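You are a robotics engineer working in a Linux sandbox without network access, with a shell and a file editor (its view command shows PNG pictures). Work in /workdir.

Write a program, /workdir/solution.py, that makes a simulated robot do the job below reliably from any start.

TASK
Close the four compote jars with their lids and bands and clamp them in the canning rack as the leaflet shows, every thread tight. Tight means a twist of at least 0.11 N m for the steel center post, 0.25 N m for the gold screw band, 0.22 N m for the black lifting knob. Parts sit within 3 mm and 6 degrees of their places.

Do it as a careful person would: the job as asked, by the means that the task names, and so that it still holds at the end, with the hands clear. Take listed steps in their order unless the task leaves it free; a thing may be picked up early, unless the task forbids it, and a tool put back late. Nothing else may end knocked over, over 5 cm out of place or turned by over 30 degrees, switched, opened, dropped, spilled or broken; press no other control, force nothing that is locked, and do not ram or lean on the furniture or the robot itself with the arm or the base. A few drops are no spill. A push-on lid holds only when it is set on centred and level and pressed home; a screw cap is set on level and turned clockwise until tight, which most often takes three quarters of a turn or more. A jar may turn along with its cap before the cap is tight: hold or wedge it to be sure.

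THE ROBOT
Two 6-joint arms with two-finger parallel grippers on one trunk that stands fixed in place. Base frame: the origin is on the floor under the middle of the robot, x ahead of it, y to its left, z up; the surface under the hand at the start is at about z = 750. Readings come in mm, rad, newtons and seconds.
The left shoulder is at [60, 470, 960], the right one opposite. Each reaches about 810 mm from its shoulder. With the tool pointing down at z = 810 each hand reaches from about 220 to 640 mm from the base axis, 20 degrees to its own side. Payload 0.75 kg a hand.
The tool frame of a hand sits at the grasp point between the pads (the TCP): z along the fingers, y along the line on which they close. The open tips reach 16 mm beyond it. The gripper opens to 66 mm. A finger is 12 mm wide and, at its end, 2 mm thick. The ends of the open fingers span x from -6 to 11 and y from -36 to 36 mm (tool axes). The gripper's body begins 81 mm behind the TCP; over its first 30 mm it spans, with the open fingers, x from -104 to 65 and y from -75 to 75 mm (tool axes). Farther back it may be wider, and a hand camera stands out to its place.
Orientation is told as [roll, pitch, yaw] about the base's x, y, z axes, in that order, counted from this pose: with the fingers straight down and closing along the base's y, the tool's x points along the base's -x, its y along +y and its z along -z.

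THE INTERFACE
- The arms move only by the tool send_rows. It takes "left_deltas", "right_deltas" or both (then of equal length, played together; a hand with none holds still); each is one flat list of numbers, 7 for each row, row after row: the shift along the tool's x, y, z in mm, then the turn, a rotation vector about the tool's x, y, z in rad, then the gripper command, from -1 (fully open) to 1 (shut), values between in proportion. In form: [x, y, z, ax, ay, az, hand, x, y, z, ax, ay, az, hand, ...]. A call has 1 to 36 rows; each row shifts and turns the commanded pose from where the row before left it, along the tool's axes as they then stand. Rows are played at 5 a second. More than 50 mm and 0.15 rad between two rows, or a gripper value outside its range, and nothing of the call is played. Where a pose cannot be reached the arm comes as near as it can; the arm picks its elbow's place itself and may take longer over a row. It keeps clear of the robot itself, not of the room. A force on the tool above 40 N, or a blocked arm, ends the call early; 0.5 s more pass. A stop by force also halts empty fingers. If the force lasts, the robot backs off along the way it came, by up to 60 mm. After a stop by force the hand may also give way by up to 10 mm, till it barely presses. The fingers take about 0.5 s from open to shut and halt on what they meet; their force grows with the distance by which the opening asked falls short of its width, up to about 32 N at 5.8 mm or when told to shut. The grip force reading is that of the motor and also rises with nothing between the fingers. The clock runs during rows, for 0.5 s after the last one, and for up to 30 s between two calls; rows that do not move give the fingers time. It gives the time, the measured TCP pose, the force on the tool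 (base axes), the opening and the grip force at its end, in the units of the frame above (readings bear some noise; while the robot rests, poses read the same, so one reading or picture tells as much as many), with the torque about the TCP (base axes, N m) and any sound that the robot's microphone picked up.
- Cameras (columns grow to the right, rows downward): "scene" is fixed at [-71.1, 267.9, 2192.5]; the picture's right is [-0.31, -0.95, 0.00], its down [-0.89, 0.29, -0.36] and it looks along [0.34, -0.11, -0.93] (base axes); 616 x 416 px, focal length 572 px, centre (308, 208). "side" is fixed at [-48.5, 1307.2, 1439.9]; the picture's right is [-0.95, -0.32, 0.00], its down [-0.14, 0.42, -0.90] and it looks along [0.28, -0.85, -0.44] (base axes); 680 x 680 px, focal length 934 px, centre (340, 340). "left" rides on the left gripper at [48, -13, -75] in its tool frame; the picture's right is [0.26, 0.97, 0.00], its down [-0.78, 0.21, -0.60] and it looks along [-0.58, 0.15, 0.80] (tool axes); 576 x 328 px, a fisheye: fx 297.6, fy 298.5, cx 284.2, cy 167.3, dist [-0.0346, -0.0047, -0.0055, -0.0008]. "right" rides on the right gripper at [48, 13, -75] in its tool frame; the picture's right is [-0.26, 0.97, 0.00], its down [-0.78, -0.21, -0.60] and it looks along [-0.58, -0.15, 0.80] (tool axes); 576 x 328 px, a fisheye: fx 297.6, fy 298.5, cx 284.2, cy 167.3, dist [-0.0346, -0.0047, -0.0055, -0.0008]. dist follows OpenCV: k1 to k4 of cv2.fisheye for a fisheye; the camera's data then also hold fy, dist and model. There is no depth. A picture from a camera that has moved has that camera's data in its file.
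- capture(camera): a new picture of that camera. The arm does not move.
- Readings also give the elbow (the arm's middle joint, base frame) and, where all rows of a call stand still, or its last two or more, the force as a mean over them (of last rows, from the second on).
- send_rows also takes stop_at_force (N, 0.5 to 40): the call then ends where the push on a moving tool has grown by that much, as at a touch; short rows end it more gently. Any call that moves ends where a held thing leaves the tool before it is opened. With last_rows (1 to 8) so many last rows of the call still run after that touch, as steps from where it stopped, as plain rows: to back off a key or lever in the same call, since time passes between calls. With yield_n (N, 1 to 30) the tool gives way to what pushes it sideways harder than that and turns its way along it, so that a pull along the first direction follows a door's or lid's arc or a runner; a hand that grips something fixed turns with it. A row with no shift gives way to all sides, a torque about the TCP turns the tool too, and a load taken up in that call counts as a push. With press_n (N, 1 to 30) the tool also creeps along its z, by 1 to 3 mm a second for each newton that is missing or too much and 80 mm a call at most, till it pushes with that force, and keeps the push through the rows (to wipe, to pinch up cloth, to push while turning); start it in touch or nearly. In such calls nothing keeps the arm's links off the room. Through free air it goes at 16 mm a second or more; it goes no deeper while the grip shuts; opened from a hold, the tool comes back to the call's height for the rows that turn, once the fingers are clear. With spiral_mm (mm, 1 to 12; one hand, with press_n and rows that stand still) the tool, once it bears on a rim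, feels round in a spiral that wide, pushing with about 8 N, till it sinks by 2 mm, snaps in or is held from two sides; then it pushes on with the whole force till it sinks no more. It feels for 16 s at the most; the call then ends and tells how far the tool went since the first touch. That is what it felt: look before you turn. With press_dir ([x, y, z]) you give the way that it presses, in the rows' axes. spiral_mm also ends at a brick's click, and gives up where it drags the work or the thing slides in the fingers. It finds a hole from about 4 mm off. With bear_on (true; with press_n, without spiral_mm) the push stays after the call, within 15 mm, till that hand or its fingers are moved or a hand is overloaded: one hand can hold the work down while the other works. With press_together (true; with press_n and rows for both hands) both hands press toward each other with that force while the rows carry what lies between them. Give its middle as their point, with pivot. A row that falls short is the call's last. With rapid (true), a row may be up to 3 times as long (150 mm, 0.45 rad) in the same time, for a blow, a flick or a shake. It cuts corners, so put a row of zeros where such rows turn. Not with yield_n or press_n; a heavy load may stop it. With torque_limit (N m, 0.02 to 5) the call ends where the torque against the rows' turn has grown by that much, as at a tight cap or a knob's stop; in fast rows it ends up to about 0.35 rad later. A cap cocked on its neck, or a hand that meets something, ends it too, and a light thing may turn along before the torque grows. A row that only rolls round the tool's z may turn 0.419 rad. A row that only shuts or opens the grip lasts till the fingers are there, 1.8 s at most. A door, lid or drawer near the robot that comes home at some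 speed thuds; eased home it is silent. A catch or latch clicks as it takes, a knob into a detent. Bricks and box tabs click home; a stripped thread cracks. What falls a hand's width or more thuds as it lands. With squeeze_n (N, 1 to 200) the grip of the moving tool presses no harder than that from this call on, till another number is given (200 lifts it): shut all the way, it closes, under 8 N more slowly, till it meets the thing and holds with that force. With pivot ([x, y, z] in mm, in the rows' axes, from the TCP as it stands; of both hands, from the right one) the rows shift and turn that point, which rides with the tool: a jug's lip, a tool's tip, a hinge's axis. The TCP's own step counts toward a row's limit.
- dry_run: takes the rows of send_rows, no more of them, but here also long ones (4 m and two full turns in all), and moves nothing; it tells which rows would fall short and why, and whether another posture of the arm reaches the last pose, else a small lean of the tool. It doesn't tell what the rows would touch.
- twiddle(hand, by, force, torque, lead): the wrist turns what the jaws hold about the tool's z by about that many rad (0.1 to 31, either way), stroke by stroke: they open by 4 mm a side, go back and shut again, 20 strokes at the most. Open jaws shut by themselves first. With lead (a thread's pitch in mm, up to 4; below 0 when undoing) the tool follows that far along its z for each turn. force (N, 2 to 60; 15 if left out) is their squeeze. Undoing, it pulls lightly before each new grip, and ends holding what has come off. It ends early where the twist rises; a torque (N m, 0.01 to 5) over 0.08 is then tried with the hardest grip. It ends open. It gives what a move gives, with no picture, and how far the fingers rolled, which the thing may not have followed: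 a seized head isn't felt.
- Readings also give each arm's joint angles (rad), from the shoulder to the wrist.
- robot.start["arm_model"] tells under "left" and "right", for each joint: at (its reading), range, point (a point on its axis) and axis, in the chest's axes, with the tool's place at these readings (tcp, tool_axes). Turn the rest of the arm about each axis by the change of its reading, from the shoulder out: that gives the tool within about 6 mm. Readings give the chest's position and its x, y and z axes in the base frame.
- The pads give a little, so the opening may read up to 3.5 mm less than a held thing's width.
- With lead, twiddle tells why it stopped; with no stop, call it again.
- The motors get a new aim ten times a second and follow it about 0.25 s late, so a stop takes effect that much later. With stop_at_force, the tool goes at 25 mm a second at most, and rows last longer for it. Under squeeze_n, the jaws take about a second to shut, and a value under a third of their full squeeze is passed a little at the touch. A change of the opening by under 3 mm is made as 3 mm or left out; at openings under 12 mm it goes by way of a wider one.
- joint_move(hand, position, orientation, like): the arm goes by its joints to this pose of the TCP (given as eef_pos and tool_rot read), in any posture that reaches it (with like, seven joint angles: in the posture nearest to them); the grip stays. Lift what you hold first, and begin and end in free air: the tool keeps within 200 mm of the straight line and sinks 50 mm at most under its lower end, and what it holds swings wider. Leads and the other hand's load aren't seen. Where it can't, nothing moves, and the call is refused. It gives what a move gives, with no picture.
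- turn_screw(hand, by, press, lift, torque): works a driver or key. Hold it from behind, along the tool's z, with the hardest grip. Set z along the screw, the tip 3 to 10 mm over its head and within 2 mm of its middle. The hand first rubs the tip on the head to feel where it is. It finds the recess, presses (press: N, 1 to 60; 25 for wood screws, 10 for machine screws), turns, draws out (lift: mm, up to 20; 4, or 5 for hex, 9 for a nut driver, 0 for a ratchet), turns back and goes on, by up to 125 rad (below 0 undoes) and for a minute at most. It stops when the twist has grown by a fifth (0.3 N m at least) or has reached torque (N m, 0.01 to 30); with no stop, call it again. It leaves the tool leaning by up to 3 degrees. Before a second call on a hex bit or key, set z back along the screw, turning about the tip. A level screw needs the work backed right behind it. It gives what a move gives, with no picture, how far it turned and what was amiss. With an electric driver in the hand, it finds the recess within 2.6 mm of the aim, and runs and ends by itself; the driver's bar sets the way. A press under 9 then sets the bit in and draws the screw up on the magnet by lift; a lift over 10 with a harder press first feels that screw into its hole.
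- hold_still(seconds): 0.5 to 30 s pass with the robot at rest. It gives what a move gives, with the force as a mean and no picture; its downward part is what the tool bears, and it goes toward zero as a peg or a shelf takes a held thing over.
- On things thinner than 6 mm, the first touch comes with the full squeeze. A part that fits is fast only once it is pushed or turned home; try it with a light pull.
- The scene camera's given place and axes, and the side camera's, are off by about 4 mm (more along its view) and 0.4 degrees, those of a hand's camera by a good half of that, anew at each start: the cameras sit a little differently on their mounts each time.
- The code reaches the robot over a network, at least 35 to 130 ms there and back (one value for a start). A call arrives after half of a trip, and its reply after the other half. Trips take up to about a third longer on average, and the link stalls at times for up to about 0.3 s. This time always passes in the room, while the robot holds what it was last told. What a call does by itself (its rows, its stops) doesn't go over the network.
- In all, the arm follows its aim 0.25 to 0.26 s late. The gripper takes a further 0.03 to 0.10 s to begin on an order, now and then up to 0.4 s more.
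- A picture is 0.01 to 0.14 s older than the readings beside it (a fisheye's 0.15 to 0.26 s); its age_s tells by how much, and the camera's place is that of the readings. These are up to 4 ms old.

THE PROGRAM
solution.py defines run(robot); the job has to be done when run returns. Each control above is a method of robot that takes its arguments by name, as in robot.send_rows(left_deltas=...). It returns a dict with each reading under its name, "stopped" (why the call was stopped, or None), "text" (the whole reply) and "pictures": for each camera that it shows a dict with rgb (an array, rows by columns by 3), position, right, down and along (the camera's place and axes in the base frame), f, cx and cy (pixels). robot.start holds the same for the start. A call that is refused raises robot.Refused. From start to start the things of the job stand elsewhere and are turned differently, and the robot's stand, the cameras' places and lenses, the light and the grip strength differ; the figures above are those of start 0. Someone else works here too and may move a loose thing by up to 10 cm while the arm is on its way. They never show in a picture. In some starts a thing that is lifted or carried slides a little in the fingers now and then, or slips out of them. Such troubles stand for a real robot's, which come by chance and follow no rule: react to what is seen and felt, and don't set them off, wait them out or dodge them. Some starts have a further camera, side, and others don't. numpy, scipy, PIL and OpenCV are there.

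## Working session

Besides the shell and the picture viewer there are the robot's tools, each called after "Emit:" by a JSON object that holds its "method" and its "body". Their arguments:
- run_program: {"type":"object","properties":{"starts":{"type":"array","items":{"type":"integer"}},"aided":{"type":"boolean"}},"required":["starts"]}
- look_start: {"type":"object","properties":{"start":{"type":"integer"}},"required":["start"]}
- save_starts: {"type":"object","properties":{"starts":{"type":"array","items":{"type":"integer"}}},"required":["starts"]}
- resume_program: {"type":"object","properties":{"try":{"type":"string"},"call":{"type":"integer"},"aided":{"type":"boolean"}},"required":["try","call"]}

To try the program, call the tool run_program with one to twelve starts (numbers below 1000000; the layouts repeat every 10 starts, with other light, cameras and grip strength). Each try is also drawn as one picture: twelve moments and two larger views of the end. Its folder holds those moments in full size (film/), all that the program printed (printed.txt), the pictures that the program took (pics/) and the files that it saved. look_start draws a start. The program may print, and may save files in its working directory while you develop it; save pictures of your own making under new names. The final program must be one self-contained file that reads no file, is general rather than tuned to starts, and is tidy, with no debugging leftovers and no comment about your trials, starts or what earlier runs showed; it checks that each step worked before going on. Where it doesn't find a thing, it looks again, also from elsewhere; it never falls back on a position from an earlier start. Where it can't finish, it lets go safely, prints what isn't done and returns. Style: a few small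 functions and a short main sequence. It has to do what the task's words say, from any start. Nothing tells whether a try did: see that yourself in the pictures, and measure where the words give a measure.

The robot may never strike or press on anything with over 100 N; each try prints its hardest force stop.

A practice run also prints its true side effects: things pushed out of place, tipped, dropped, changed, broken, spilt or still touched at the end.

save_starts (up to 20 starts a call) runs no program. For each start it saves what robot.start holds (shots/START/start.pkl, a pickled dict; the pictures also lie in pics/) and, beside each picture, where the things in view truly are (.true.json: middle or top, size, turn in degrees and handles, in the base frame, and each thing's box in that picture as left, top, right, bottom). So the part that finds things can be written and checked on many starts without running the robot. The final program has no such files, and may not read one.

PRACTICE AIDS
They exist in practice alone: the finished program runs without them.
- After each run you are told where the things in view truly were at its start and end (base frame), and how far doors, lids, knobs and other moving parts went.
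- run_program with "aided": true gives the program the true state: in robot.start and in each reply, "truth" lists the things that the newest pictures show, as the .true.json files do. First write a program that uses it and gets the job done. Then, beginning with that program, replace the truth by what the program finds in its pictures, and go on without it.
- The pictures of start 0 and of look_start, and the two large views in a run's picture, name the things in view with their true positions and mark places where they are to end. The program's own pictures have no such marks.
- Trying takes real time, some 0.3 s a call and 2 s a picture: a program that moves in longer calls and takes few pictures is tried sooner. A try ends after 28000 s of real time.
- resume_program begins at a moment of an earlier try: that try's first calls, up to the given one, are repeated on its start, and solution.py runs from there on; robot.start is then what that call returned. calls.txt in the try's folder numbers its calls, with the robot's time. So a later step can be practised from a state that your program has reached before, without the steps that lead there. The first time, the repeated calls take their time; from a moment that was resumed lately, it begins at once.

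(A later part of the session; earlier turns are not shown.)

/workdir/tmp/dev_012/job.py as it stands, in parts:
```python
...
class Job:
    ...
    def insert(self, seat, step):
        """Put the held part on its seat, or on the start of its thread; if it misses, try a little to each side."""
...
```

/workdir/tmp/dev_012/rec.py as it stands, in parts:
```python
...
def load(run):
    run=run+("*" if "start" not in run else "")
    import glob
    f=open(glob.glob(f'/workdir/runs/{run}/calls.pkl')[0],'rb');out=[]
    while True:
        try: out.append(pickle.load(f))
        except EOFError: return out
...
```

```bash
cd /workdir; cat dev/hand.py
```

```text
from survey import *
from scipy.optimize import least_squares

class Trouble(Exception):
    """A step did not work out."""

def alone(kind):
    return [(kind.shape, np.eye(4))]

def level(T, z):
    """The pose, set level at height z."""
    return pose([*T[:2, 3], z], rot(swing(T[:3, 2], [0, 0, 1])) @ T[:3, :3])

def yaw(T):
    return np.arctan2(T[1, 0], T[0, 0])

def hand_points(gap):
    """Points on the fingers, on the underside of the gripper and its camera, and round the wrist."""
    up = np.array([0, 6, 12, 20, 30, 45, 60])
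    finger = [np.c_[x, side*(gap/2 + y), 16.2 - up] for side in (1, -1) for x, y in (
        (-1.5 - 0.34*up, 0.1*up), (-1.5 - 0.25*up, 2 + 0.3*up), (3.4 + 0*up, 2 + 0.37*up), (8.4 + 0.22*up, 2 + 0.37*up))]
    x, y = np.mgrid[-104:70:14, -75:76:15].reshape(2, -1)
    body = np.c_[x, y, np.where(x > 35, -66, -81)][(np.abs(x) < 40) | (np.abs(y) < 35)]
    a, z = np.mgrid[0:6.2:0.42, -240:-100:18].reshape(2, -1)
    return np.concatenate(finger + [body, np.c_[48*np.cos(a), 48*np.sin(a), z]])

def clearance(T, gap, things, floor):
    """How far the hand at T stays from the things, from the board and from the floor under the fingertips."""
    local = hand_points(gap)
    P = apply(T, local)
    apart = [np.maximum(norm(P[:, :2] - t.centre[:2], axis=1) - t.radius, P[:, 2] - t.top).min()
             for t in things if norm(t.centre[:2] - T[:2, 3]) < 320]
    return min(apart + [3*(P[:, 2] - np.where(local[:, 2] > -10, floor, BOARD)).min()])

class Hand(Arm):
    """An arm with its camera and what it holds."""

    def __init__(self, robot, side):
        super().__init__(robot, side)
        view = View(robot.start['pictures'][side])
        self.mount = inv(calibrate(view, inv(self.tool) @ view.T, self.gap).T)
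        self.held, self.view, self.parked = None, None, False

    def look(self):
        view = View(self.robot.capture(camera=self.side)['pictures'][self.side])
        view.T = self.tool @ self.mount
        mask_fingers(view, self.mount, self.gap)
        self.view = view
        return view

    def headroom(self, T, things, wide=22):
        """How far the hand at T, with what it holds, would have to rise to pass over the board and the things."""
        P = hand_points(self.gap if self.held else 66)
        P = apply(T, np.r_[P, apply(self.held.T, HULLS[self.held.kind.name])] if self.held else P)
        return 16 + max([BOARD + 6 - P[:, 2].min()] + [
            t.top - P[norm(P[:, :2] - t.centre[:2], axis=1) < t.radius + wide, 2].min(initial=np.inf) for t in things])

    def travel(self, T, things):
        """Go to T, passing over the things on the way; what is held is carried no higher than that takes."""
        self.parked, now, T, step = False, self.tool, self.within_reach(T), 18 if self.held else 30
        way = [now] + self.line(now, T, step)
        xy, z = np.array([S[:2, 3] for S in way]), np.array([S[2, 3] for S in way])
        need = z + [self.headroom(S, things, min(10 + 0.4*norm(p - xy[-1]), 22)) for S, p in zip(way, xy)]
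        fixed = [0, -1] if self.held else slice(None)
        need[fixed] = np.maximum(need, z)[fixed]
        k = np.arange(len(way))
        way = [lift(S, rise) for S, rise in zip(way, (need - 1.3*step*np.abs(k - k[:, None])).max(1) - z)]
        up, down = [self.line(A, B, 25) + [A if B is T else B] if abs(A[2, 3] - B[2, 3]) > 2 else [] for A, B in ((now, way[0]), (way[-1], T))]
        moved = self.trace(up + way[1:] + down[-1:] + down[:-1])
        log('travel', self.side, T[:3, 3], 'top', max(S[2, 3] for S in way), 'err', self.tool[:3, 3] - T[:3, 3], self.reply['stopped'])
        self.check_hold()
        if not moved:
            raise Trouble('the arm was stopped on its way')

    def park(self, things):
        if not self.parked:
            self.travel(self.upright([140, 710*np.sign(self.shoulder[1]), 1020]), things)
            self.parked = True

    def check_hold(self):
        if self.held and not -6 < self.gap - self.held.kind.width < 10:
            name, self.held = self.held.kind.name, self.held if self.gap > 2.5 else None
            raise Trouble(f'the {name} is not held as it should be')

    def find(self, view, thing, reach):
        """Where the thing lies, upright or not, near where it is thought to be; None if it is not there."""
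        kind, xy = thing.kind, thing.centre[:2]
        floors = thing.T[2, 3] + np.array([0, 6, 12]) if thing.T[2, 3] > BOARD + 4 and thing.tilt < 0.1 else [TABLE, BOARD]
        guesses = [pose([*xy, z], rot_z(a)) for z in floors for a in np.arange(0, kind.period + 0.01, 0.2)]
        best = search(view, alone(kind), guesses, [6, 6, 1.5, 0.012, 0.012, 0.2], reach)
        log('  upright', kind.name, best.T[:3, 3], best.share, best.count)
        if best.share < kind.clear and kind.name != 'plate':
            tilts, ways = ([1.57], 24) if kind.height > 50 else ([0.3, 0.6, 0.9, 1.3], 8)
            guesses = [pose([*xy, floors[0] + (25 if kind.name == 'jar' else 16)], rot_z(a) @ rot_y(tilt)) @ pose([0, 0, -kind.height/2])
                       for tilt in tilts for a in np.arange(ways)*2*np.pi/ways]
            other = search(view, alone(kind), guesses + [thing.T, best.T], [5, 5, 5, 0.25, 0.25, 0.2], reach)
            log('  tilted', other.T[:3, 3], other.T[:3, 2], other.share, other.count)
            best = other if other.share > best.share + 0.08 and other.count > 0.8*best.count else best
        show(view, alone(kind), best, kind.name)
        return Thing(kind, best.T) if best.share > 0.6*kind.clear and best.count > 20 else None

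    def inspect(self, thing, things):
        """Look at a thing from above, and from other sides if it is not found."""
        for spin, height in ((0, 60), (1.0, 90), (-1.0, 90)):
            out = unit((thing.centre - self.shoulder)*[1, 1, 0])
            back = max(norm((thing.centre - self.shoulder)[:2]) - 580, 0)*0.3
            self.travel(self.upright([*(thing.centre - out*back)[:2], thing.top + height], spin), things + [thing])
            found = self.find(self.look(), thing, 60)
            if found:
                return found
        raise Trouble(f'the {thing.kind.name} is not where it was seen')

    def grasps(self, thing, things, leans):
        """Tool poses that can take the thing, best first."""
        kind, axis, tilted = thing.kind, thing.T[:3, 2], thing.tilt > 0.12
        if tilted:
            yaws = np.arctan2(axis[1], axis[0]) + np.array([0, np.pi])
        else:
            step = np.pi/12 if kind.name == 'rack' else kind.period or np.pi/12
            yaws = yaw(thing.T) + np.pi/2 + np.arange(0, 2*np.pi - 0.01, step)
        point = apply(thing.T, [0, 0, kind.tips + (6 if tilted else 4)])
        floor = TABLE if tilted else thing.T[2, 3]
        ranked = []
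        for a in yaws:
            for lean in leans:
                pad = [3, 0, 10 if tilted else 12] if tilted or lean else [0.8, 0, 12]
                T = pose(point, rot_z(a) @ rot_y(lean) @ DOWN) @ pose(-np.array(pad))
                q = self.inverse(T)
                if self.allows(T) and q[2] > 0.56:
                    room = min(clearance(T @ pose([0, 0, -back]), kind.opening, things, floor) for back in (0, 25))
                    ranked.append((-min(room, 7) + 8*abs(lean) + 0.7*abs(q[5]) + 20*max(0.75 - q[2], 0) + 6*max(0.6 - q[4], 0), room, T))
        return [T for _, room, T in sorted(ranked, key=lambda r: r[0]) if room > 0]

    def grasp(self, thing, T, things):
        """Close the fingers on the thing, with the tool at T."""
        kind, grip = thing.kind, inv(thing.T) @ T
        above = pose([0, 0, -max(thing.top - T[2, 3] + 30, 28)])
        self.grip = float(np.clip(1 - kind.opening/33, -1, 1))
        self.travel(T @ above, things + [thing])
        view = self.look()
        slack = 0.15 if thing.tilt > 0.12 else 0.012
        fit = search(view, alone(kind), [thing.T], [4, 4, 1.5, slack, slack, 0.1], 12)
        log('  again', fit.T[:3, 3] - thing.T[:3, 3], fit.share, fit.count)
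        show(view, alone(kind), fit, 'pre')
        if fit.share < 0.55*kind.clear:
            raise Trouble(f'the {kind.name} has moved')
        W = fit.T if thing.tilt > 0.12 else level(fit.T, fit.T[2, 3])
        if not kind.period:
            W = pose(W[:3, 3], rot(swing(thing.T[:3, 2], W[:3, 2])) @ thing.T[:3, :3])
        T = W @ grip
        self.settle(T @ pose([0, 0, -max(thing.top - T[2, 3] + 22, 20)]), within=2, short=(-4, 4))
        self.go(T @ pose([0, 0, -5]), step=12)
        self.close_on(Thing(kind, W), T)

    def close_on(self, thing, T):
        kind = thing.kind
        ok = self.settle(T, within=0.9)
        self.shut()
        self.held = Thing(kind, inv(self.tool) @ thing.T)
        log('  gripped', ok, self.gap, self.held.T[:3, 3], self.force)
        self.held.T[1, 3] -= apply(self.held.T, [0, 0, kind.tips])[1]
        if not -6 < self.gap - kind.width < 10:
            self.held = None
            raise Trouble(f'the fingers missed the {kind.name}')

    def weigh_up(self, view):
        """Update where the held thing sits in the fingers, in which it may have slid or swung."""
        kind, pads = self.held.kind, self.tool @ pose([3, 0, 11])
        fit = search(view, alone(kind), [self.tool @ self.held.T], [1.5, 1.5, 1.5, 0.05, 0.05, 0.05])
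        if fit.share < 0.8*kind.clear:
            guesses = [pads @ pose([0, 0, down], rot_y(a)) @ inv(pads) @ self.tool @ self.held.T for down in (0, 5, 10) for a in np.arange(-0.6, 0.7, 0.2)]
            other = search(view, alone(kind), guesses, [3, 3, 3, 0.12, 0.12, 0.1], 20)
            log('  slid?', fit.share, other.share, offset(inv(self.tool @ self.held.T) @ other.T)*[1, 1, 1, 57, 57, 57])
            fit = other if other.share > fit.share + 0.12 else fit
        log('  held', offset(inv(self.tool @ self.held.T) @ fit.T)*[1, 1, 1, 57, 57, 57], fit.share, fit.count, 'at', (inv(self.tool) @ fit.T)[:3, 3], 'gap', self.gap)
        show(view, alone(kind), fit, 'held')
        if fit.share > 0.5*kind.clear:
            self.held.T = inv(self.tool) @ fit.T

    def release(self):
        """Open the fingers and draw back along them."""
        kind, self.held = self.held and self.held.kind, None
        self.relax()
        self.open(kind.opening if kind else min(self.gap + 14, 66))
        self.go(self.tool @ pose([0, 0, -max(kind.height - kind.tips + 14, 35) if kind else -50]), step=15)

    def set_down(self, W, things):
        """Put the held thing on the board at pose W."""
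        self.travel(lift(W @ inv(self.held.T), 22), things)
        self.weigh_up(self.look())
        T = W @ inv(self.held.T)
        self.settle(T, within=2.5, short=(3, 9))
        self.step(lift(T, -2.5))
        log('  set down', self.tool[:3, 3] - T[:3, 3], self.force)
        self.check_hold()
        self.release()
```

```bash
cd /workdir; cat dev/job.py
```

```text
from hand import *

RACK = KINDS['rack']
LEANS = np.radians(np.arange(-52.5, 53, 7.5))

# In the leaflet's order: height of each part's seat in the rack, how far above its seat the part
# meets the assembly, how far it is screwed down, and the twist that makes it tight.
Step = namedtuple('Step', 'seat entry thread twist')
STEPS = {'post': Step(20.2, 7, 3, 0.11), 'jar': Step(5, 13.5, 0, 0), 'lid': Step(61, 6, 0, 0), 'band': Step(56.7, 18, 5, 0.25),
         'plate': Step(80.2, 36.3, 0, 0), 'collar': Step(95.2, 21.3, 0, 0), 'knob': Step(107.7, 8.8, 8, 0.22)}

def top_grip(kind):
    """The tool's pose on an upright part, in the part's frame."""
    return pose([0, 0, kind.tips + 16], rot_z(-np.pi/2) @ DOWN) @ pose([-0.5, 0, 0])

def sits(found, seat):
    D = inv(seat) @ found
    return norm(D[:2, 3]) < 4 and abs(D[2, 3]) < 2.3 and D[2, 2] > 0.997

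def is_apple(view, jar):
    """Whether the compote is yellow rather than purple."""
    P = np.array([(*xy, z) for xy in around(12) + around(12, 0.8) + around(5) for z in (15, 25, 35, 45, 55)])
    uv = view.pixels(apply(inv(view.T) @ jar.T, P))
    yellow = np.mean(colours(view.sample(view.rgb, uv[view.sees(uv)]))[:, 1])
    log('  yellow', yellow)
    return yellow > 0.15

class Job:
    def __init__(self, robot):
        self.robot = robot
        self.hands = [Hand(robot, side) for side in ('left', 'right')]
        self.rack, self.fitted, self.loose, self.phantoms = None, [], [], []
        self.shift, self.sightings, self.seat, self.stray = np.zeros(2), [], None, None

    def assembly(self):
        return [self.rack] + [Thing(t.kind, self.rack.T @ t.T) for t in self.fitted] if self.rack else []

    def around(self, but=None):
        return self.assembly() + [t for t in self.loose if t is not but]

    def survey(self):
        """Move the arms aside and list the loose things that the scene camera shows."""
        for hand in self.hands:
            hand.park(self.around())
        plan = Plan(View(self.robot.capture(camera='scene')['pictures']['scene']), self.shift)
        self.board, self.loose = plan.board + self.shift, []
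        self.rack = self.rack or plan.find('rack', 1, [])[0]
        for name, kind in KINDS.items():
            if kind is not RACK:
                count = kind.count - sum(t.kind is kind for t in self.fitted)
                self.loose += plan.find(name, count, self.around() + [t for t in self.phantoms if t.kind is kind])
        log('survey', *[f'{t.kind.name}({t.centre[0]:.0f},{t.centre[1]:.0f}){t.score:.2f}' for t in self.loose])

    def study_rack(self, hand):
        """Look at the rack from several postures; gives what the joints read and where the rack appeared at each."""
        seen, rack = [], self.rack
        out = (rack.centre - hand.shoulder)*[1, 1, 0]
        for back, z, spin in ((20, 900, 1.2), (70, 900, 0), (20, 930, -1.2), (-10, 900, -2.4)):
            hand.travel(hand.upright(hand.shoulder*[1, 1, 0] + unit(out)*(min(norm(out), 660) - back) + [0, 0, z], spin), self.around())
            view = hand.look()
            guesses = [rack.T @ pose(R=rot_z(a)) for a in (np.arange(-0.72, 0.8, 0.09) if not seen else [0])]
            fit = search(view, alone(RACK), guesses, [8, 8, 8, 0.06, 0.06, 0.1], 45)
            show(view, alone(RACK), fit, 'cal')
            if fit.share > 0.5:
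                rack = Thing(RACK, fit.T @ pose(R=rot_z(-np.pi/2*np.round(yaw(inv(self.rack.T) @ fit.T)*2/np.pi))))
                seen.append((hand.side, hand.read, inv(hand.tool) @ rack.T, fit.spread))
        hand.park(self.around())
        if len(seen) < 2:
            raise Trouble('the rack was not found')
        return seen

    def calibrate(self, hands):
        """Find the errors of both arms' joint readings, and the rack's pose, that agree best with all looks at the rack."""
        self.sightings.append([look for hand in hands for look in self.study_rack(hand)])

        def misses(x):
            places, errors = x[12:].reshape(-1, 3), {hand.side: (hand, error) for hand, error in zip(self.hands, x[:12].reshape(2, 6))}
            return np.concatenate([x[:12]/np.tile([0.015, 0.025, 0.025, 0.05, 0.05, 0.05], 2)] + [
                offset(inv(pose([*place[:2], BOARD], rot_z(place[2]))) @ errors[side][0].forward(q + errors[side][1]) @ S)
                / np.hypot(spread, [0.5]*3 + [0.003]*3) for place, looks in zip(places, self.sightings) for side, q, S, spread in looks])
        x = np.r_[np.zeros(12), np.tile([*self.rack.T[:2, 3], yaw(self.rack.T)], len(self.sightings))]
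        x = least_squares(misses, x, loss='soft_l1', x_scale=[0.01]*12 + [3, 3, 0.01]*len(self.sightings)).x
        self.hands[0].error, self.hands[1].error = x[:6], x[6:12]
        self.rack = Thing(RACK, pose([*x[-3:-1], BOARD], rot_z(x[-1])))
        log('calibrated', np.degrees(x[:12]), x[12:], 'rms', np.sqrt(np.mean(misses(x)**2)), 'mount', *[hand.mount[:3, 3] for hand in hands])

    def spots(self, kind, things, keep_off=()):
        """Free places on the board for a thing of that kind, with the room about each."""
        low, high = self.board.min(0), self.board.max(0)
        edge = kind.radius if kind is RACK else min(kind.radius, 40) + 14
        xy = np.mgrid[low[0] + edge:high[0] - edge:12, low[1] + edge:high[1] - edge:12].reshape(2, -1).T
        circles = [(t.centre[:2], t.kind.radius) for t in things] + [(self.pin, 5)] + list(keep_off)
        return xy, np.min([norm(xy - c, axis=1) - r for c, r in circles], 0) - kind.radius

    def plan_move(self, hand, thing, keep_off):
        """How this hand could bring the thing nearer to standing upright under the builder: a cost, the grasp and the thing's new pose."""
        kind, things = thing.kind, self.around(thing)
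        xy, room = self.spots(kind, things, keep_off)
        far, own = norm(xy - self.builder.shoulder[:2], axis=1), norm(xy - hand.shoulder[:2], axis=1)
        cost = -np.minimum(room, 30) + 0.3*np.maximum(own - 560, 0) + 0.3*np.maximum(far - 560, 0) + 0.02*norm(xy - thing.centre[:2], axis=1)
        fits = (room > 8) & (own > 250) & (own < 700)
        gains = thing.tilt > 0.12 or len(keep_off) > 0 or far < norm((thing.centre - self.builder.shoulder)[:2]) - 30
        stood = level(thing.T, 0)[:3, :3]
        ways = [(stood, fits & (far < 568) & (far > 250)), (stood, fits & gains & (own < 600)),
                (thing.T[:3, :3], fits & (thing.tilt > 1.2) & (own < 480) & (own > 360) & (room > 25))]
        grasps = hand.grasps(thing, things, LEANS)[:40]
        for rank, (R, allowed) in enumerate(ways):
            places = xy[allowed][np.argsort(cost[allowed])]
            for place in np.r_[places[:1], places[1::max(len(places)//14, 1)]]:
                for T in grasps:
                    W = self.put_pose(hand, thing, T, R, place, things)
                    if W is not None:
                        return rank, T, W
        return np.inf, None, None

    def move_aside(self, hand, thing, keep_off=()):
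        """Move a thing that this hand has just seen, with the other hand if that does it better; gives the thing at its new place."""
        rank, T, W = self.plan_move(hand, thing, keep_off)
        if rank > 0 and self.plan_move(self.other(hand), thing, keep_off)[0] < rank:
            hand, thing = self.examine(thing, self.other(hand))
            rank, T, W = self.plan_move(hand, thing, keep_off)
        if T is None:
            raise Trouble(f'there is no way to move the {thing.kind.name}')
        log('move aside', thing.kind.name, hand.side, rank, thing.centre, 'to', W[:3, 3], 'tilt', np.degrees(thing.tilt))
        hand.grasp(thing, T, self.around(thing))
        self.loose.remove(thing)
        hand.set_down(W, self.around())
        self.loose.append(Thing(thing.kind, W))
        return self.loose[-1]

    def put_pose(self, hand, thing, T, R, place, things):
        """A pose for the thing at a place, turned so that the hand, holding it as at T, can put it there; or None."""
        grip, best = inv(thing.T) @ T, (np.inf, None)
        lying = R[2, 2] < 0.5
        out = np.arctan2(*(place - hand.shoulder[:2])[::-1])
        yaws = out + np.array([-np.pi/2, np.pi/2]) - np.arctan2(R[1, 2], R[0, 2]) if lying else np.arange(16)*np.pi/8
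        for a in yaws:
            W = pose([*place, BOARD + (25 if lying else thing.kind.height/2)], rot_z(a) @ R) @ pose([0, 0, -thing.kind.height/2])
            q = hand.inverse(W @ grip)
            cost = abs(q[5] - hand.inverse(T)[5])*0.3 + abs(q[3]) + 8*max(0.75 - q[2], 0) + 4*max(0.6 - q[4], 0)
            if cost < best[0] and q[2] > 0.56 and hand.allows(W @ grip) and clearance(W @ grip, thing.kind.opening, things, BOARD - 1) > 2:
                best = cost, W
        return best[1]

    def other(self, hand):
        return self.hands[hand is self.hands[0]]

    def examine(self, thing, hand=None):
        """The hand that is to deal with a loose thing, and the thing as that hand sees it."""
        far = lambda hand: norm((thing.centre - hand.shoulder)[:2])
        hand = hand or (self.builder if far(self.builder) < 600 else min(self.hands, key=far))
        self.other(hand).park(self.around())
        hand.grip = -1.0
        self.phantoms.append(thing)
        found = hand.inspect(thing, self.around(thing))
        self.phantoms.pop()
        self.loose = [found if t is thing else t for t in self.loose]
        return hand, found

    def fetch(self, name):
        """Have the builder take a thing of that kind from straight above; gives the seat that it is meant for."""
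        self.survey()
        self.loose += [self.stray] if self.stray else []
        thing = self.stray or min((t for t in self.loose if t.kind.name == name),
                                  key=lambda t: norm(t.centre - self.builder.shoulder) - 3000*min(t.score, 0.15))
        self.stray = None
        for _ in range(5):
            hand, thing = self.examine(thing)
            grasps = hand.grasps(thing, self.around(thing), [0]) if hand is self.builder and thing.tilt < 0.12 else []
            if grasps:
                seat = self.seat_for(thing, hand.view)
                hand.grasp(thing, grasps[0], self.around(thing))
                self.loose.remove(thing)
                return seat
            thing = self.move_aside(hand, thing)
        raise Trouble(f'the {name} could not be brought within reach')

    def seat_for(self, thing, view):
        """A free place for the thing, in the rack's frame: blueberry jars front and back, apple jars left and right."""
        kind, z = thing.kind, STEPS[thing.kind.name].seat
        seats = [pose([0, 0, z])] if kind.count == 1 else [pose([*xy, z], rot_z(k*np.pi/2)) for k, xy in enumerate(around(POCKET))]
        if kind.name == 'jar':
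            seats = seats[int(is_apple(view, thing))::2]
        for seat in seats:
            stack = self.stack(seat)
            if not any(t.kind is kind for t in stack):
                return pose([*stack[-1].T[:2, 3], z]) if stack else seat
        raise Trouble(f'there is no place left for this {kind.name}')

    def stack(self, seat):
        """The fitted parts that share the seat's axis."""
        return [t for t in self.fitted if norm(t.T[:2, 3] - seat[:2, 3]) < 20]

    def track(self, view, part=None):
        """Update the rack's pose from a picture of the builder's, in which the held thing or another part may hide it."""
        hand, was, sigma = self.builder, level(self.rack.T, BOARD), [2, 2, 0.7, 0.004, 0.004, 0.03]
        group = alone(RACK) + [(t.kind.shape, t.T) for t in self.fitted]
        screens = [(hand.held.kind.shape, hand.tool @ hand.held.T)] if hand.held else [(part.kind.shape, part.T)] if part else []
        fit = search(view, group, [was], sigma, 0, screens)
        if fit.share < 0.55:
            guesses = [was @ pose(R=rot_z(a)) for a in np.arange(-0.3, 0.31, 0.06)]
            other = search(view, group, guesses, sigma, 40, screens)
            fit = other if other.count > 1.15*fit.count + 5 else fit
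        log('  rack', offset(inv(self.rack.T) @ fit.T)*[1, 1, 1, 57, 57, 57], fit.share, fit.count, 'at', fit.T[:3, 3], np.degrees(rotvec(fit.T[:3, :3])))
        show(view, group, fit, 'rack', screens)
        if fit.share > 0.4 and fit.count > 30:
            self.rack.T = fit.T

    def prepare(self):
        """Find the things, calibrate both arms and choose the one that is to build."""
        self.rack = None
        self.survey()
        self.builder, rough = min(self.hands, key=lambda hand: norm(self.rack.centre - hand.shoulder)), self.rack
        self.calibrate(self.hands)
        self.shift = self.rack.centre[:2] - rough.centre[:2]
        self.survey()
        self.pin = next(t for t in self.loose if t.kind.name == 'post').centre[:2]

    def stretch(self, xy):
        """How far the builder must reach for the farthest pocket, with the rack at xy."""
        pockets = np.array(around(POCKET)) @ self.rack.T[:2, :2].T
        return np.max([norm(xy + p - self.builder.shoulder[:2], axis=-1) for p in pockets], 0)

    def bring_rack(self):
        """Clear a lane and slide the rack along it, by its stud, till every pocket can be reached from straight above."""
        hand = self.builder
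        while self.stretch(self.rack.centre[:2]) > 582:
            self.survey()
            here, xy = self.rack.centre[:2], self.spots(RACK, [])[0]
            xy = xy[self.stretch(xy) < 570]
            lanes = np.linspace(here, xy, 14)
            gaps = lambda centre, radius: norm(lanes - centre, axis=2) - RACK.radius - radius
            in_way = np.array([g.min(0) < np.minimum(g[0] - 2, 10) for g in (gaps(t.centre[:2], t.kind.radius) for t in self.loose)])
            best = np.argmin(in_way.sum(0) + 0.01*norm(xy - here, axis=1) + 99*(gaps(self.pin, 10.5).min(0) < 14))
            log('lane', here, xy[best], [t.kind.name for t, b in zip(self.loose, in_way[:, best]) if b])
            if in_way[:, best].any():
                self.move_aside(*self.examine(self.loose[in_way[:, best].argmax()]), [(c, RACK.radius + 8) for c in lanes[:, best]])
                continue
            hand.grasp(self.rack, hand.grasps(self.rack, self.loose, LEANS)[0], self.loose)
            T, shift = hand.tool, np.r_[xy[best] - here, 0]
            hand.go(*[pose(shift*k) @ T for k in (0.35, 0.7, 1 + 8/norm(shift))], step=10, free=False)
            log('dragged', hand.tool[:3, 3] - T[:3, 3], shift, hand.force, hand.gap, hand.reply['stopped'])
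            hand.check_hold()
            self.rack = Thing(RACK, level(hand.tool @ hand.held.T, BOARD))
            hand.release()
            self.calibrate([hand])

    def room(self, T, kind, seat):
        """How far the builder's open hand at T stays from all that is not under the seat."""
        axis = (self.rack.T @ seat)[:2, 3]
        return clearance(T, kind.opening, [t for t in self.around() if norm(t.centre[:2] - axis) > 15], BOARD)

    def stroke(self, kind, seat):
        """The widest span of roll angles over which the hand is clear while it holds a part on its seat."""
        hand, angles = self.builder, np.arange(-2.65, 2.66, 0.05)
        q = hand.inverse(hand.within_reach(self.rack.T @ seat @ top_grip(kind)))
        blocked = np.flatnonzero([True] + [self.room(hand.forward([*q[:5], a]), kind, seat) < 2 for a in angles] + [True])
        k = np.diff(blocked).argmax()
        return angles[blocked[k]], angles[blocked[k + 1] - 2]

    def turned(self, kind, seat, grip):
        """The seat, turned as suits the part and leaves room for a hand with that grip; for a thread, to the start of a stroke."""
        hand, start = self.builder, STEPS[kind.name].twist and self.stroke(kind, seat)[0]

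        def cost(S):
            T = hand.within_reach(self.rack.T @ S @ grip)
            if STEPS[kind.name].twist:
                return abs(hand.inverse(T)[5] - start - step/2)
            return 99*(not hand.allows(T)) - min(self.room(T, kind, seat), 7) + 0.3*norm(rotvec(T[:3, :3] @ DOWN))
        step = kind.period or np.pi/36
        return min((seat @ pose(R=rot_z(a)) for a in np.arange(0, 2*np.pi - 0.01, step)), key=cost)

    def over(self, seat, height):
        """The tool's pose with the held part that high over its seat."""
        return self.rack.T @ lift(seat, height) @ inv(self.builder.held.T)

    def standing(self, seat):
        """Where the held part's foot is, counted from its seat."""
        return offset(inv(self.rack.T @ seat) @ self.builder.tool @ self.builder.held.T)*[1, 1, 1, 57.3, 57.3, 57.3]

    def lower(self, seat, step):
        """From just over its entry, lower the held part as far as it goes; True if that is home, or the start of its thread."""
        hand = self.builder
        hand.sink(self.standing(seat)[2] - step.entry + 2.5)
        log('  enter', self.standing(seat), hand.force)
        for _ in range(14):
            was = self.standing(seat)[2]
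            if was > step.thread + 4:
                hand.step(self.over(seat, max(was - 6, step.thread)), hand.held.T[2, 3])
                log('  down', self.standing(seat), hand.force)
            if self.standing(seat)[2] > was - 1.5:
                hand.press(2)
                log('  press', self.standing(seat), hand.force)
            if self.standing(seat)[2] > was - 1:
                break
        hand.check_hold()
        return self.standing(seat)[2] < step.thread + min((step.entry - step.thread)/2 + 0.3, 4)

    def caught(self, seat, step):
        """Give the held part its first stroke and try its thread with a light pull; it stays put if the thread has caught."""
        hand = self.builder
        if not step.twist or hand.held.kind.name == 'band':
            return True
        hand.twist(self.stroke(hand.held.kind, seat)[1], step.twist)
        was = hand.tool[2, 3]
        hand.step(lift(hand.tool, 8))
        log('  pull', hand.tool[2, 3] - was, self.standing(seat), hand.force)
        return hand.tool[2, 3] - was < 3

    def insert(self, seat, step):
        """Put the held part on its seat, or on the start of its thread; if it misses, try a little to each side."""
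        hand, kind = self.builder, self.builder.held.kind
        hand.travel(self.over(seat, step.entry + 20), self.around())
        for k, side in enumerate([(0, 0)]*3 + around(1.0) + around(1.8, np.pi/4)):
            aside = pose([*side, 0]) @ seat
            for within, short in ((2, (4, 9)), (0.5 if kind.count == 1 else 0.7, (2, 5.5)))[k > 0:]:
                hand.weigh_up(hand.look())
                if hand.held.T[2, 2] > -0.985 or abs(hand.held.T[2, 3] - kind.tips - 16) > 7:
                    raise Trouble(f'the {kind.name} has slid in the fingers')
                self.track(hand.view)
                ok = hand.settle(self.over(aside, step.entry), hand.held.T[2, 3], within, short)
                log('  lined up', k, ok, self.standing(aside))
                hand.check_hold()
            if self.lower(aside, step) and self.caught(seat, step):
                return
            hand.go(lift(hand.tool, step.entry + 10 - self.standing(seat)[2]), self.over(aside, step.entry + 10), step=8)
        raise Trouble(f'the {kind.name} does not go onto its seat')

    def sight(self, kind, seat):
        """Look at a part that should be on its seat, and at the rack under it; its pose in the rack, or None if it is not there."""
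        view, sigma = self.builder.look(), [1.5, 1.5, 1, 0.01, 0.01, 0.08]
        self.track(view, Thing(kind, self.rack.T @ seat))
        screens = [(t.kind.shape, t.T) for t in self.assembly()]
        fit = search(view, alone(kind), [self.rack.T @ seat], sigma, 0, screens)
        if fit.share < 0.8*kind.clear:
            guesses = [self.rack.T @ seat @ pose([0, 0, z], rot_z(a)) for a in np.arange(0, kind.period + 0.01, 0.15) for z in (-3, 0, 3)]
            other = search(view, alone(kind), guesses, sigma, 10, screens)
            fit = other if other.share > fit.share + 0.08 else fit
        log('  sighted', kind.name, offset(inv(self.rack.T @ seat) @ fit.T)*[1, 1, 1, 57, 57, 57], fit.share, fit.count)
        show(view, alone(kind), fit, 'sight', screens)
        return inv(self.rack.T) @ fit.T if fit.share > 0.6*kind.clear else None

    def look_again(self, kind, seat):
        """Like sight, but from above and from one side after another."""
        hand = self.builder
        for spin in (0, 1.2, -1.2):
            hand.travel(hand.upright(apply(self.rack.T @ seat, [0, 0, kind.height + 45]), spin), self.around())
            found = self.sight(kind, seat)
            if found is not None:
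                return found
        self.seat, self.stray = None, Thing(kind, self.rack.T @ seat)
        raise Trouble(f'the {kind.name} is not on its seat')

    def regrip(self, kind, roll):
        """Let go of a part that is on its thread, roll back and take it again, centred by sight."""
        hand = self.builder
        seat = pose([*self.seat[:2, 3], self.seat[2, 3] + self.standing(self.seat)[2]])
        hand.held = None
        hand.relax()
        hand.open(kind.opening)
        back = hand.read[5] - roll + 0.1
        hand.follow([hand.q - [0, 0, 0, 0, 0, back - (back % kind.period if kind.period else 0.1)]])
        facing = rot_z(yaw(inv(self.rack.T) @ hand.tool @ inv(top_grip(kind))))
        found = self.sight(kind, pose(seat[:3, 3], facing))
        if found is None:
            raise Trouble(f'the {kind.name} is not seen between the fingers')
        W = self.rack.T @ pose(found[:3, 3], facing)
        hand.close_on(Thing(kind, W), W @ top_grip(kind))

    def screw(self, kind, step):
        """Turn the part on the seat, stroke by stroke, till it is tight."""
        hand, (start, end) = self.builder, self.stroke(kind, self.seat)
        if not hand.held:
            found = self.look_again(kind, lift(self.seat, step.thread/2))
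            part = Thing(kind, self.rack.T @ self.turned(kind, found, top_grip(kind)))
            hand.grasp(part, part.T @ top_grip(kind), self.around())
        for stroke in range(16):
            if hand.read[5] > end - 0.6:
                self.regrip(kind, start)
            hand.press(1)
            tight = hand.twist(end, step.twist)
            log('  stroke', stroke, tight, self.standing(self.seat), hand.gap, hand.reply['stopped'])
            hand.check_hold()
            if tight:
                return
        raise Trouble(f'the {kind.name} does not get tight')

    def accept(self, kind, step):
        """Let go of the part and see that it sits where it should."""
        hand, seat, found = self.builder, self.seat, None
        if hand.held:
            seat = pose(seat[:3, 3], rot_z(yaw(inv(self.rack.T) @ hand.tool @ hand.held.T)))
            hand.release()
            found = self.sight(kind, seat)
        if found is None or not sits(found, seat):
            found = self.look_again(kind, seat)
        if not sits(found, seat):
            if not step.twist:
                self.seat, self.stray = None, Thing(kind, self.rack.T @ found)
            raise Trouble(f'the {kind.name} does not sit right')
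        self.fitted.append(Thing(kind, pose([*found[:2, 3]*(kind.count > 1), step.seat], rot_z(yaw(found)))))
        for part in self.stack(seat):
            part.T[:2, 3] = self.fitted[-1].T[:2, 3]
        self.phantoms, self.seat = [], None

    def fit(self, name):
        """Fetch a part of that kind and fit it, or go on with the one that is on the seat already."""
        hand, kind, step = self.builder, KINDS[name], STEPS[name]
        log('=== fit', name)
        if self.seat is None:
            if name == 'plate':  # it will hide the rack, so the rack is sighted beforehand from the same posture
                hand.travel(self.rack.T @ pose([0, 0, step.seat + step.entry + kind.tips + 20], DOWN), self.around())
                self.track(hand.look())
            seat = self.fetch(name)
            seat = self.turned(kind, seat, inv(hand.held.T))
            log('  room', self.room(self.over(seat, 0), kind, seat))
            self.insert(seat, step)
            self.seat = seat
        if step.twist:
            self.screw(kind, step)
        self.accept(kind, step)

    def let_go(self):
        """Free both hands: a part that is on its seat stays there, any other is put on the board."""
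        for hand in self.hands:
            if hand.held and hand.held.kind is not RACK and (self.seat is None or hand is not self.builder):
                try:
                    self.put_away(hand)
                except Trouble as trouble:
                    print(trouble)
            if not hand.parked:
                hand.release()

    def put_away(self, hand):
        thing, things = Thing(hand.held.kind, hand.tool @ hand.held.T), self.around()
        xy, room = self.spots(thing.kind, things)
        cost = -np.minimum(room, 25) + 0.3*np.abs(norm(xy - hand.shoulder[:2], axis=1) - 470).clip(80)
        for place in xy[np.argsort(cost)[:200:4]]:
            W = self.put_pose(hand, thing, hand.tool, level(thing.T, 0)[:3, :3], place, things)
            if W is not None:
                return hand.set_down(W, things)

    def attempt(self, action, *arguments):
        """Do a step of the job; where it goes wrong, let go and begin it anew."""
        for k in range(8):
            try:
                return action(*arguments)
            except (Trouble, self.robot.Refused) as trouble:
                print(f'{trouble}: trying again')
                log('!!!', trouble)
                self.phantoms = self.phantoms if k % 3 < 2 else []
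                self.let_go()
        raise Trouble('a step failed again and again')
```

```bash
cd /workdir; cat dev/dbg.py dev/rec.py dev/state.py dev/replay.py dev/tr.py dev/ev.py dev/fm.py dev/views.py tmp/ed.py; ls runs | tail -30; cd dev; python3 -c "import job; print('ok')"; cat ../runs/013_start48/printed.txt | tail -20; ls ../runs/013_start48
```

```text
"""development-only logging"""
import numpy as np, cv2, os
robot=None; count=[0]
def fmt(x):
    if isinstance(x,(float,np.floating)): return f'{x:.2f}'
    if isinstance(x,np.ndarray): return '['+' '.join(f'{v:.1f}' if abs(v)>=9.95 else f'{v:.2f}' for v in x.ravel())+']'
    return str(x)
def log(*a):
    if robot is not None: robot.log(*map(fmt,a))
def show(view,group,fit,tag,screens=()):
    if robot is None: return
    from vision import edges,inv,apply
    T=inv(view.T)@fit.T;P,D=edges(group,T,[(s,inv(view.T)@S) for s,S in screens]);uv=view.pixels(apply(T,P))
    im=cv2.resize((255*(view.rgb/255.)**.8).astype(np.uint8),None,fx=2,fy=2,interpolation=cv2.INTER_CUBIC)
    for q in uv[view.sees(uv)]: cv2.circle(im,tuple(np.round(q*2+.5).astype(int).tolist()),1,(0,255,0),-1)
    im=im[::-1,::-1,::-1].copy();cv2.putText(im,f'{robot.n} {tag} {fit.share:.2f}',(300,24),0,.9,(255,255,0),2)
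    os.makedirs('fits',exist_ok=True);cv2.imwrite(f'fits/{robot.n:04d}_{tag}.jpg',im,[cv2.IMWRITE_JPEG_QUALITY,85])
"""records every call of the robot for offline study"""
import pickle,time,sys,builtins
import numpy as np
np.set_printoptions(precision=2,suppress=True,linewidth=200)
class Rec:
    def __init__(s,robot):
        s._r=robot; s.start=robot.start; s.Refused=robot.Refused; s.calls=[]; s.n=0; s.f=open('log.txt','w'); s.extra={}; s.t0=time.time()
        s.pk=open('calls.pkl','wb'); pickle.dump(('start',{},robot.start,None),s.pk)
    def __getattr__(s,name):
        def f(**k):
            t=time.time()
            o=getattr(s._r,name)(**k); s.n+=1
            pickle.dump((name,k,o,dict(s.extra)),s.pk); s.pk.flush()
            return o
        return f
    def log(s,*a):
        print(f'[{s.n}]',*a,*([f't={time.time()-s.t0:.0f}'] if str(a[0]).startswith('===') else []),file=s.f,flush=True)
def load(run):
    run=run+("*" if "start" not in run else "")
    import glob
    f=open(glob.glob(f'/workdir/runs/{run}/calls.pkl')[0],'rb');out=[]
    while True:
        try: out.append(pickle.load(f))
        except EOFError: return out
def notes(o):
    return [l for l in o['text'].split('\n') if not l.startswith(('left','right','chest','time_s','stops so'))] or ''
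"""dev only: checkpoints of the job's state, for resume_program"""
import pickle,os,glob
def save(job,robot,tag):
    keep=[(o,o.robot,getattr(o,'view',None)) for o in [job]+job.hands]
    for o,_,_ in keep: o.robot=None; o.view=None
    os.makedirs('state',exist_ok=True); pickle.dump(job,open(f'state/{robot.n:04d}_{tag}.pkl','wb'))
    for o,r,v in keep: o.robot=r; o.view=v
def restore(robot,run,n):
    job=pickle.load(open(glob.glob(f'/workdir/runs/{run}/state/{n:04d}_*.pkl')[0],'rb'))
    for o in [job]+job.hands: o.robot=robot
    robot.n=n
    from parts import KINDS
    for t in [job.rack]+job.fitted+job.loose+job.phantoms+[h.held for h in job.hands if h.held]: t.kind=KINDS[t.kind.name]
    for k,x in dict(seat=None,stray=None,sightings=[]).items():
        if not hasattr(job,k): setattr(job,k,x)
    return job
"""dev only: play a run's recorded replies back to the program, from a checkpoint on"""
import sys,glob,os; sys.path.insert(0,'/workdir/dev')
from job import *; from rec import load; import dbg,state
class End(Exception): pass
class Replay:
    Refused=type('Refused',(Exception,),{})
    def __init__(s,run,last=10**9,quiet=False): s.c=load(run);s.start=s.c[0][2];s.n=0;s.last=last;s.quiet=quiet
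    def __getattr__(s,name):
        def f(**k):
            if s.n>=s.last or s.n+1>=len(s.c): raise End
            s.n+=1;assert s.c[s.n][0]==name,(s.n,name,s.c[s.n][0]);return s.c[s.n][2]
        return f
    def log(s,*a):
        if not s.quiet: print(f'[{s.n}]',*a)
def replay(run,first,last,quiet=False):
    r=dbg.robot=Replay(run,last,quiet);os.makedirs('/workdir/tmp/rp',exist_ok=True);os.chdir('/workdir/tmp/rp')
    sts=[os.path.basename(f)[:-4].split('_') for f in sorted(glob.glob(f'/workdir/runs/{run}/state/*.pkl'))]
    sts=[(int(n),t) for n,t in sts if t!='prepared'];k=max(i for i,(n,t) in enumerate(sts) if n<=first)
    job=state.restore(r,run,sts[k][0])
    try:
        for n,t in sts[k:]: job.attempt(job.fit,t)
    except End: pass
    return job
"""dev only: truth trace: python3 dev/tr.py RUN first last word"""
import sys; sys.path.insert(0,'/workdir/dev')
from rec import *
c=load(sys.argv[1]);a,b=int(sys.argv[2]),int(sys.argv[3]);w=sys.argv[4];last=None
for i,(n,k,o,e) in enumerate(c):
    if not a<=i<=b: continue
    s=' '.join(f"{[round(x) for x in v.get('centre')]}/{v.get('yaw'):.0f}/t{v.get('tilt')}" for v in (o.get('truth') or []) if w in v['name'] and (w!='jar' or 'lid' not in v['name']))
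    side='left' if 'left_deltas' in k or k.get('hand')=='left' else 'right'
    ex=[l for l in o['text'].split('\n') if 'sound' in l.lower() or l.startswith('stopped')]
    print(i,n[:4],k.get('camera',side)[0],o.get(side+'_eef_pos',''),o.get(side+'_finger_gap',''),s if s!=last else '=',ex or '');last=s
"""dev only: stops and sounds of runs"""
import sys,glob,os; sys.path.insert(0,'/workdir/dev')
from rec import *
for r in sorted(glob.glob('/workdir/runs/'+sys.argv[1]+'*')):
    r=os.path.basename(r);c=load(r)
    for i,(n,k,o,e) in enumerate(c[1:],1):
        ex=[l[:110] for l in notes(o) if l.strip() and 'torque grew' not in l and n!='capture' and not l.startswith(('truth','hardest'))]
        if ex: print(r,i,n,ex)
import sys,glob,cv2; sys.path.insert(0,'/workdir/dev')
from mont import mont
run=glob.glob('/workdir/runs/'+sys.argv[1]+'*')[0]
fs=[f for n in sys.argv[4:] for f in sorted(glob.glob(f'{run}/fits/{n}*.jpg'))]
mont([cv2.imread(f)[...,::-1] for f in fs],int(sys.argv[2]),float(sys.argv[3]))
"""dev only: calibrated hand-camera views of a run, with the truth beside them"""
import sys; sys.path.insert(0,'/workdir/dev')
from job import *; from rec import load; import pickle,glob,os
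def views(run,first=0,last=10**9):
    c=load(run)
    sts={int(os.path.basename(f)[:4]):f for f in glob.glob(f'/workdir/runs/{run}/state/*.pkl')}
    out=[];lastr=c[0][2];cur=None
    for i,(n,k,o,e) in enumerate(c):
        if 'left_eef_pos' in o: lastr=o
        if i in sts: cur=pickle.load(open(sts[i],'rb'))
        if n=='capture' and k['camera']!='scene' and cur is not None and first<=i<=last:
            h=next(h for h in cur.hands if h.side==k['camera']);h.note(lastr)
            v=View(o['pictures'][h.side]);v.tool=h.tool;v.T=h.tool@h.mount;mask_fingers(v,h.mount,h.gap)
            v.i,v.run,v.side,v.gap,v.truth,v.builder=i,run,h.side,h.gap,o.get('truth'),h.side==cur.builder.side
            v.rack=cur.rack.T.copy()
            out.append(v)
    return out
def kindof(name):
    for k in('lid','band','plate','collar','post','knob','jar'):
        if k in name: return k
def sub(path,old,new):
    s=open(path).read(); assert s.count(old)==1,(path,old,s.count(old)); open(path,'w').write(s.replace(old,new))
def between(path,a,b,new):
    s=open(path).read(); i=s.index(a); j=s.index(b,i) if b else len(s); open(path,'w').write(s[:i]+new+s[j:])
m,v,p,h,j,sv=[f'/workdir/dev/{n}.py' for n in ('motion','vision','parts','hand','job','survey')]
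004_start8
005_start8
006_start1
006_start11
006_start14
007_start18
008_start11
008_start12
008_start6
009_start1
009_start8
010_start1
010_start14
011_start21
011_start22
011_start25
011_start26
011_start29
011_start30
012_start26
013_start40
013_start41
013_start42
013_start43
013_start44
013_start45
013_start46
013_start47
013_start48
013_start49
ok
the jar is not where it was seen: trying again
the jar has moved: trying again
the jar has moved: trying again
the jar is not where it was seen: trying again
the jar is not where it was seen: trying again
the jar has slid in the fingers: trying again
the jar has slid in the fingers: trying again
the jar has slid in the fingers: trying again
the jar has slid in the fingers: trying again
the jar has slid in the fingers: trying again
the jar has slid in the fingers: trying again
the jar has slid in the fingers: trying again
the jar has slid in the fingers: trying again
the jar has slid in the fingers: trying again
b.attempt(job.fit,name)
    ~~~~~~~~~~~^^^^^^^^^^^^^^
  File "/workdir/dev/job.py", line 453, in attempt
    raise Trouble('a step failed again and again')
hand.Trouble: a step failed again and again

calls.pkl
calls.txt
film
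film.png
fits
log.txt
pics
printed.txt
solution.py
state
```

```bash
cd /workdir; cat > tmp/t50.py <<'E'
import sys; sys.path.insert(0,'/workdir/dev')
from rec import *
c=load('013_start49')
for i,(n,k,o,e) in enumerate(c[:200]):
    if n=='capture' and k['camera']=='scene':
        print(i); last=o
for v in last['truth']: print(v)
E
python3 tmp/t50.py | cut -c1-330 | tail -24; for s in 40 41 42 43 44 45 46 47 48 49; do echo $s $(grep -c 'slid?' runs/013_start$s/log.txt) $(grep '!!!' runs/013_start$s/log.txt | head -3 | tr '\n' ' '); done
```

```text
26
47
66
96
114
175
184
193
{'name': 'apple compote jar', 'centre': [464.0, 112.0, 793.0], 'size': [50.0, 58.0, 62.0], 'yaw': -64.0, 'tilt': 0, 'foot_top_z': [762.0, 824.0]}
{'name': 'glass jar lid', 'centre': [310.0, -344.0, 765.0], 'size': [44.0, 44.0, 14.0], 'yaw': 51.0, 'tilt': 35, 'foot_top_z': [741.0, 789.0]}
{'name': 'blueberry compote jar', 'centre': [350.0, 240.0, 793.0], 'size': [50.0, 58.0, 62.0], 'yaw': -84.0, 'tilt': 0, 'foot_top_z': [762.0, 824.0]}
{'name': 'glass jar lid', 'centre': [297.0, -27.0, 759.0], 'size': [44.0, 44.0, 14.0], 'yaw': 109.0, 'tilt': 10, 'foot_top_z': [748.0, 771.0]}
{'name': 'apple compote jar', 'centre': [595.0, 117.0, 793.0], 'size': [50.0, 58.0, 62.0], 'yaw': 44.0, 'tilt': 0, 'foot_top_z': [762.0, 824.0]}
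{'name': 'glass jar lid', 'centre': [623.0, -330.0, 769.0], 'size': [44.0, 44.0, 14.0], 'yaw': -36.0, 'tilt': 0, 'foot_top_z': [762.0, 776.0]}
{'name': 'blueberry compote jar', 'centre': [369.0, 334.0, 793.0], 'size': [50.0, 58.0, 62.0], 'yaw': 113.0, 'tilt': 0, 'foot_top_z': [762.0, 824.0]}
{'name': 'glass jar lid', 'centre': [346.0, -226.0, 769.0], 'size': [44.0, 44.0, 14.0], 'yaw': 91.0, 'tilt': 0, 'foot_top_z': [762.0, 776.0]}
{'name': 'hold-down plate', 'centre': [593.0, 344.0, 769.0], 'size': [156.0, 156.0, 15.0], 'yaw': 139.0, 'tilt': 0, 'foot_top_z': [762.0, 777.0]}
{'name': 'red collar', 'centre': [566.0, -371.0, 768.0], 'size': [22.0, 22.0, 13.0], 'yaw': 92.0, 'tilt': 0, 'foot_top_z': [762.0, 775.0]}
{'name': 'steel center post', 'centre': [238.0, -190.0, 9.0], 'size': [21.0, 18.0, 96.0], 'yaw': 118.0, 'tilt': 90, 'foot_top_z': [0.0, 18.0]}
{'name': 'gold screw band', 'centre': [510.0, -308.0, 772.0], 'size': [54.0, 54.0, 21.0], 'yaw': -112.0, 'tilt': 0, 'foot_top_z': [762.0, 783.0]}
{'name': 'gold screw band', 'centre': [427.0, -280.0, 772.0], 'size': [54.0, 54.0, 21.0], 'yaw': -124.0, 'tilt': 0, 'foot_top_z': [762.0, 783.0]}
{'name': 'gold screw band', 'centre': [574.0, -232.0, 772.0], 'size': [54.0, 54.0, 21.0], 'yaw': -161.0, 'tilt': 0, 'foot_top_z': [762.0, 783.0]}
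{'name': 'gold screw band', 'centre': [324.0, -448.0, 767.0], 'size': [54.0, 54.0, 21.0], 'yaw': 93.0, 'tilt': 16, 'foot_top_z': [747.0, 788.0]}
{'name': 'black lifting knob', 'centre': [540.0, -453.0, 763.0], 'size': [34.0, 34.0, 25.0], 'yaw': -95.0, 'tilt': 5, 'foot_top_z': [749.0, 777.0]}
40 4
41 5 [106] !!! the jar has moved [970] !!! the arm was stopped on its way
42 2 [452] !!! the lid has moved
43 1 [105] !!! the jar is not where it was seen
44 1 [196] !!! the jar has moved [498] !!! the lid is not held as it should be [536] !!! there is no way to move the lid
45 3 [654] !!! the fingers missed the band
46 3
47 6 [437] !!! the fingers missed the lid
48 18 [147] !!! the jar is not held as it should be [159] !!! the jar is not where it was seen [170] !!! the jar is not where it was seen
49 2 [108] !!! the post is not held as it should be [170] !!! the post has moved [179] !!! there is no way to move the post
```

```bash
cd /workdir; grep -h '  held' runs/013_start4[0-35-7]/log.txt | awk '{gsub(/[\[\]]/,"");if (($3>2||$3<-2)||($4>2||$4<-2)||($5>2||$5<-2)||($6>3||$6<-3)||($7>3||$7<-3)) print}' | head -40; grep -h '=== ' runs/013_start40/log.txt | tr '\n' ' '
```

```text
636   held 0.96 -1.07 2.03 0.03 -0.16 0.01 0.85 104 at -0.57 0.31 20.8 gap 52.30
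837   held 1.33 -2.04 2.44 -0.80 -0.19 -0.28 0.86 108 at 1.86 0.14 21.7 gap 52.60
910   held -0.58 -0.01 0.28 -1.09 -3.25 0.00 0.59 23 at 10.4 -0.12 14.3 gap 18.60
1030   held 2.53 -2.21 0.05 0.98 -0.33 1.90 0.47 34 at 2.54 0.22 24.0 gap 32.20
[25] === fit post t=93 [104] === fit jar t=425 [142] === fit jar t=518 [167] === fit jar t=585 [197] === fit jar t=663 [259] === fit lid t=812 [305] === fit lid t=910 [334] === fit lid t=980 [378] === fit lid t=1090 [430] === fit band t=1220 [519] === fit band t=1492 [620] === fit band t=1770 [715] === fit band t=2053 [817] === fit plate t=2318 [854] === fit collar t=2397 [892] === fit knob t=2469 [1045] === done t=3004 
```

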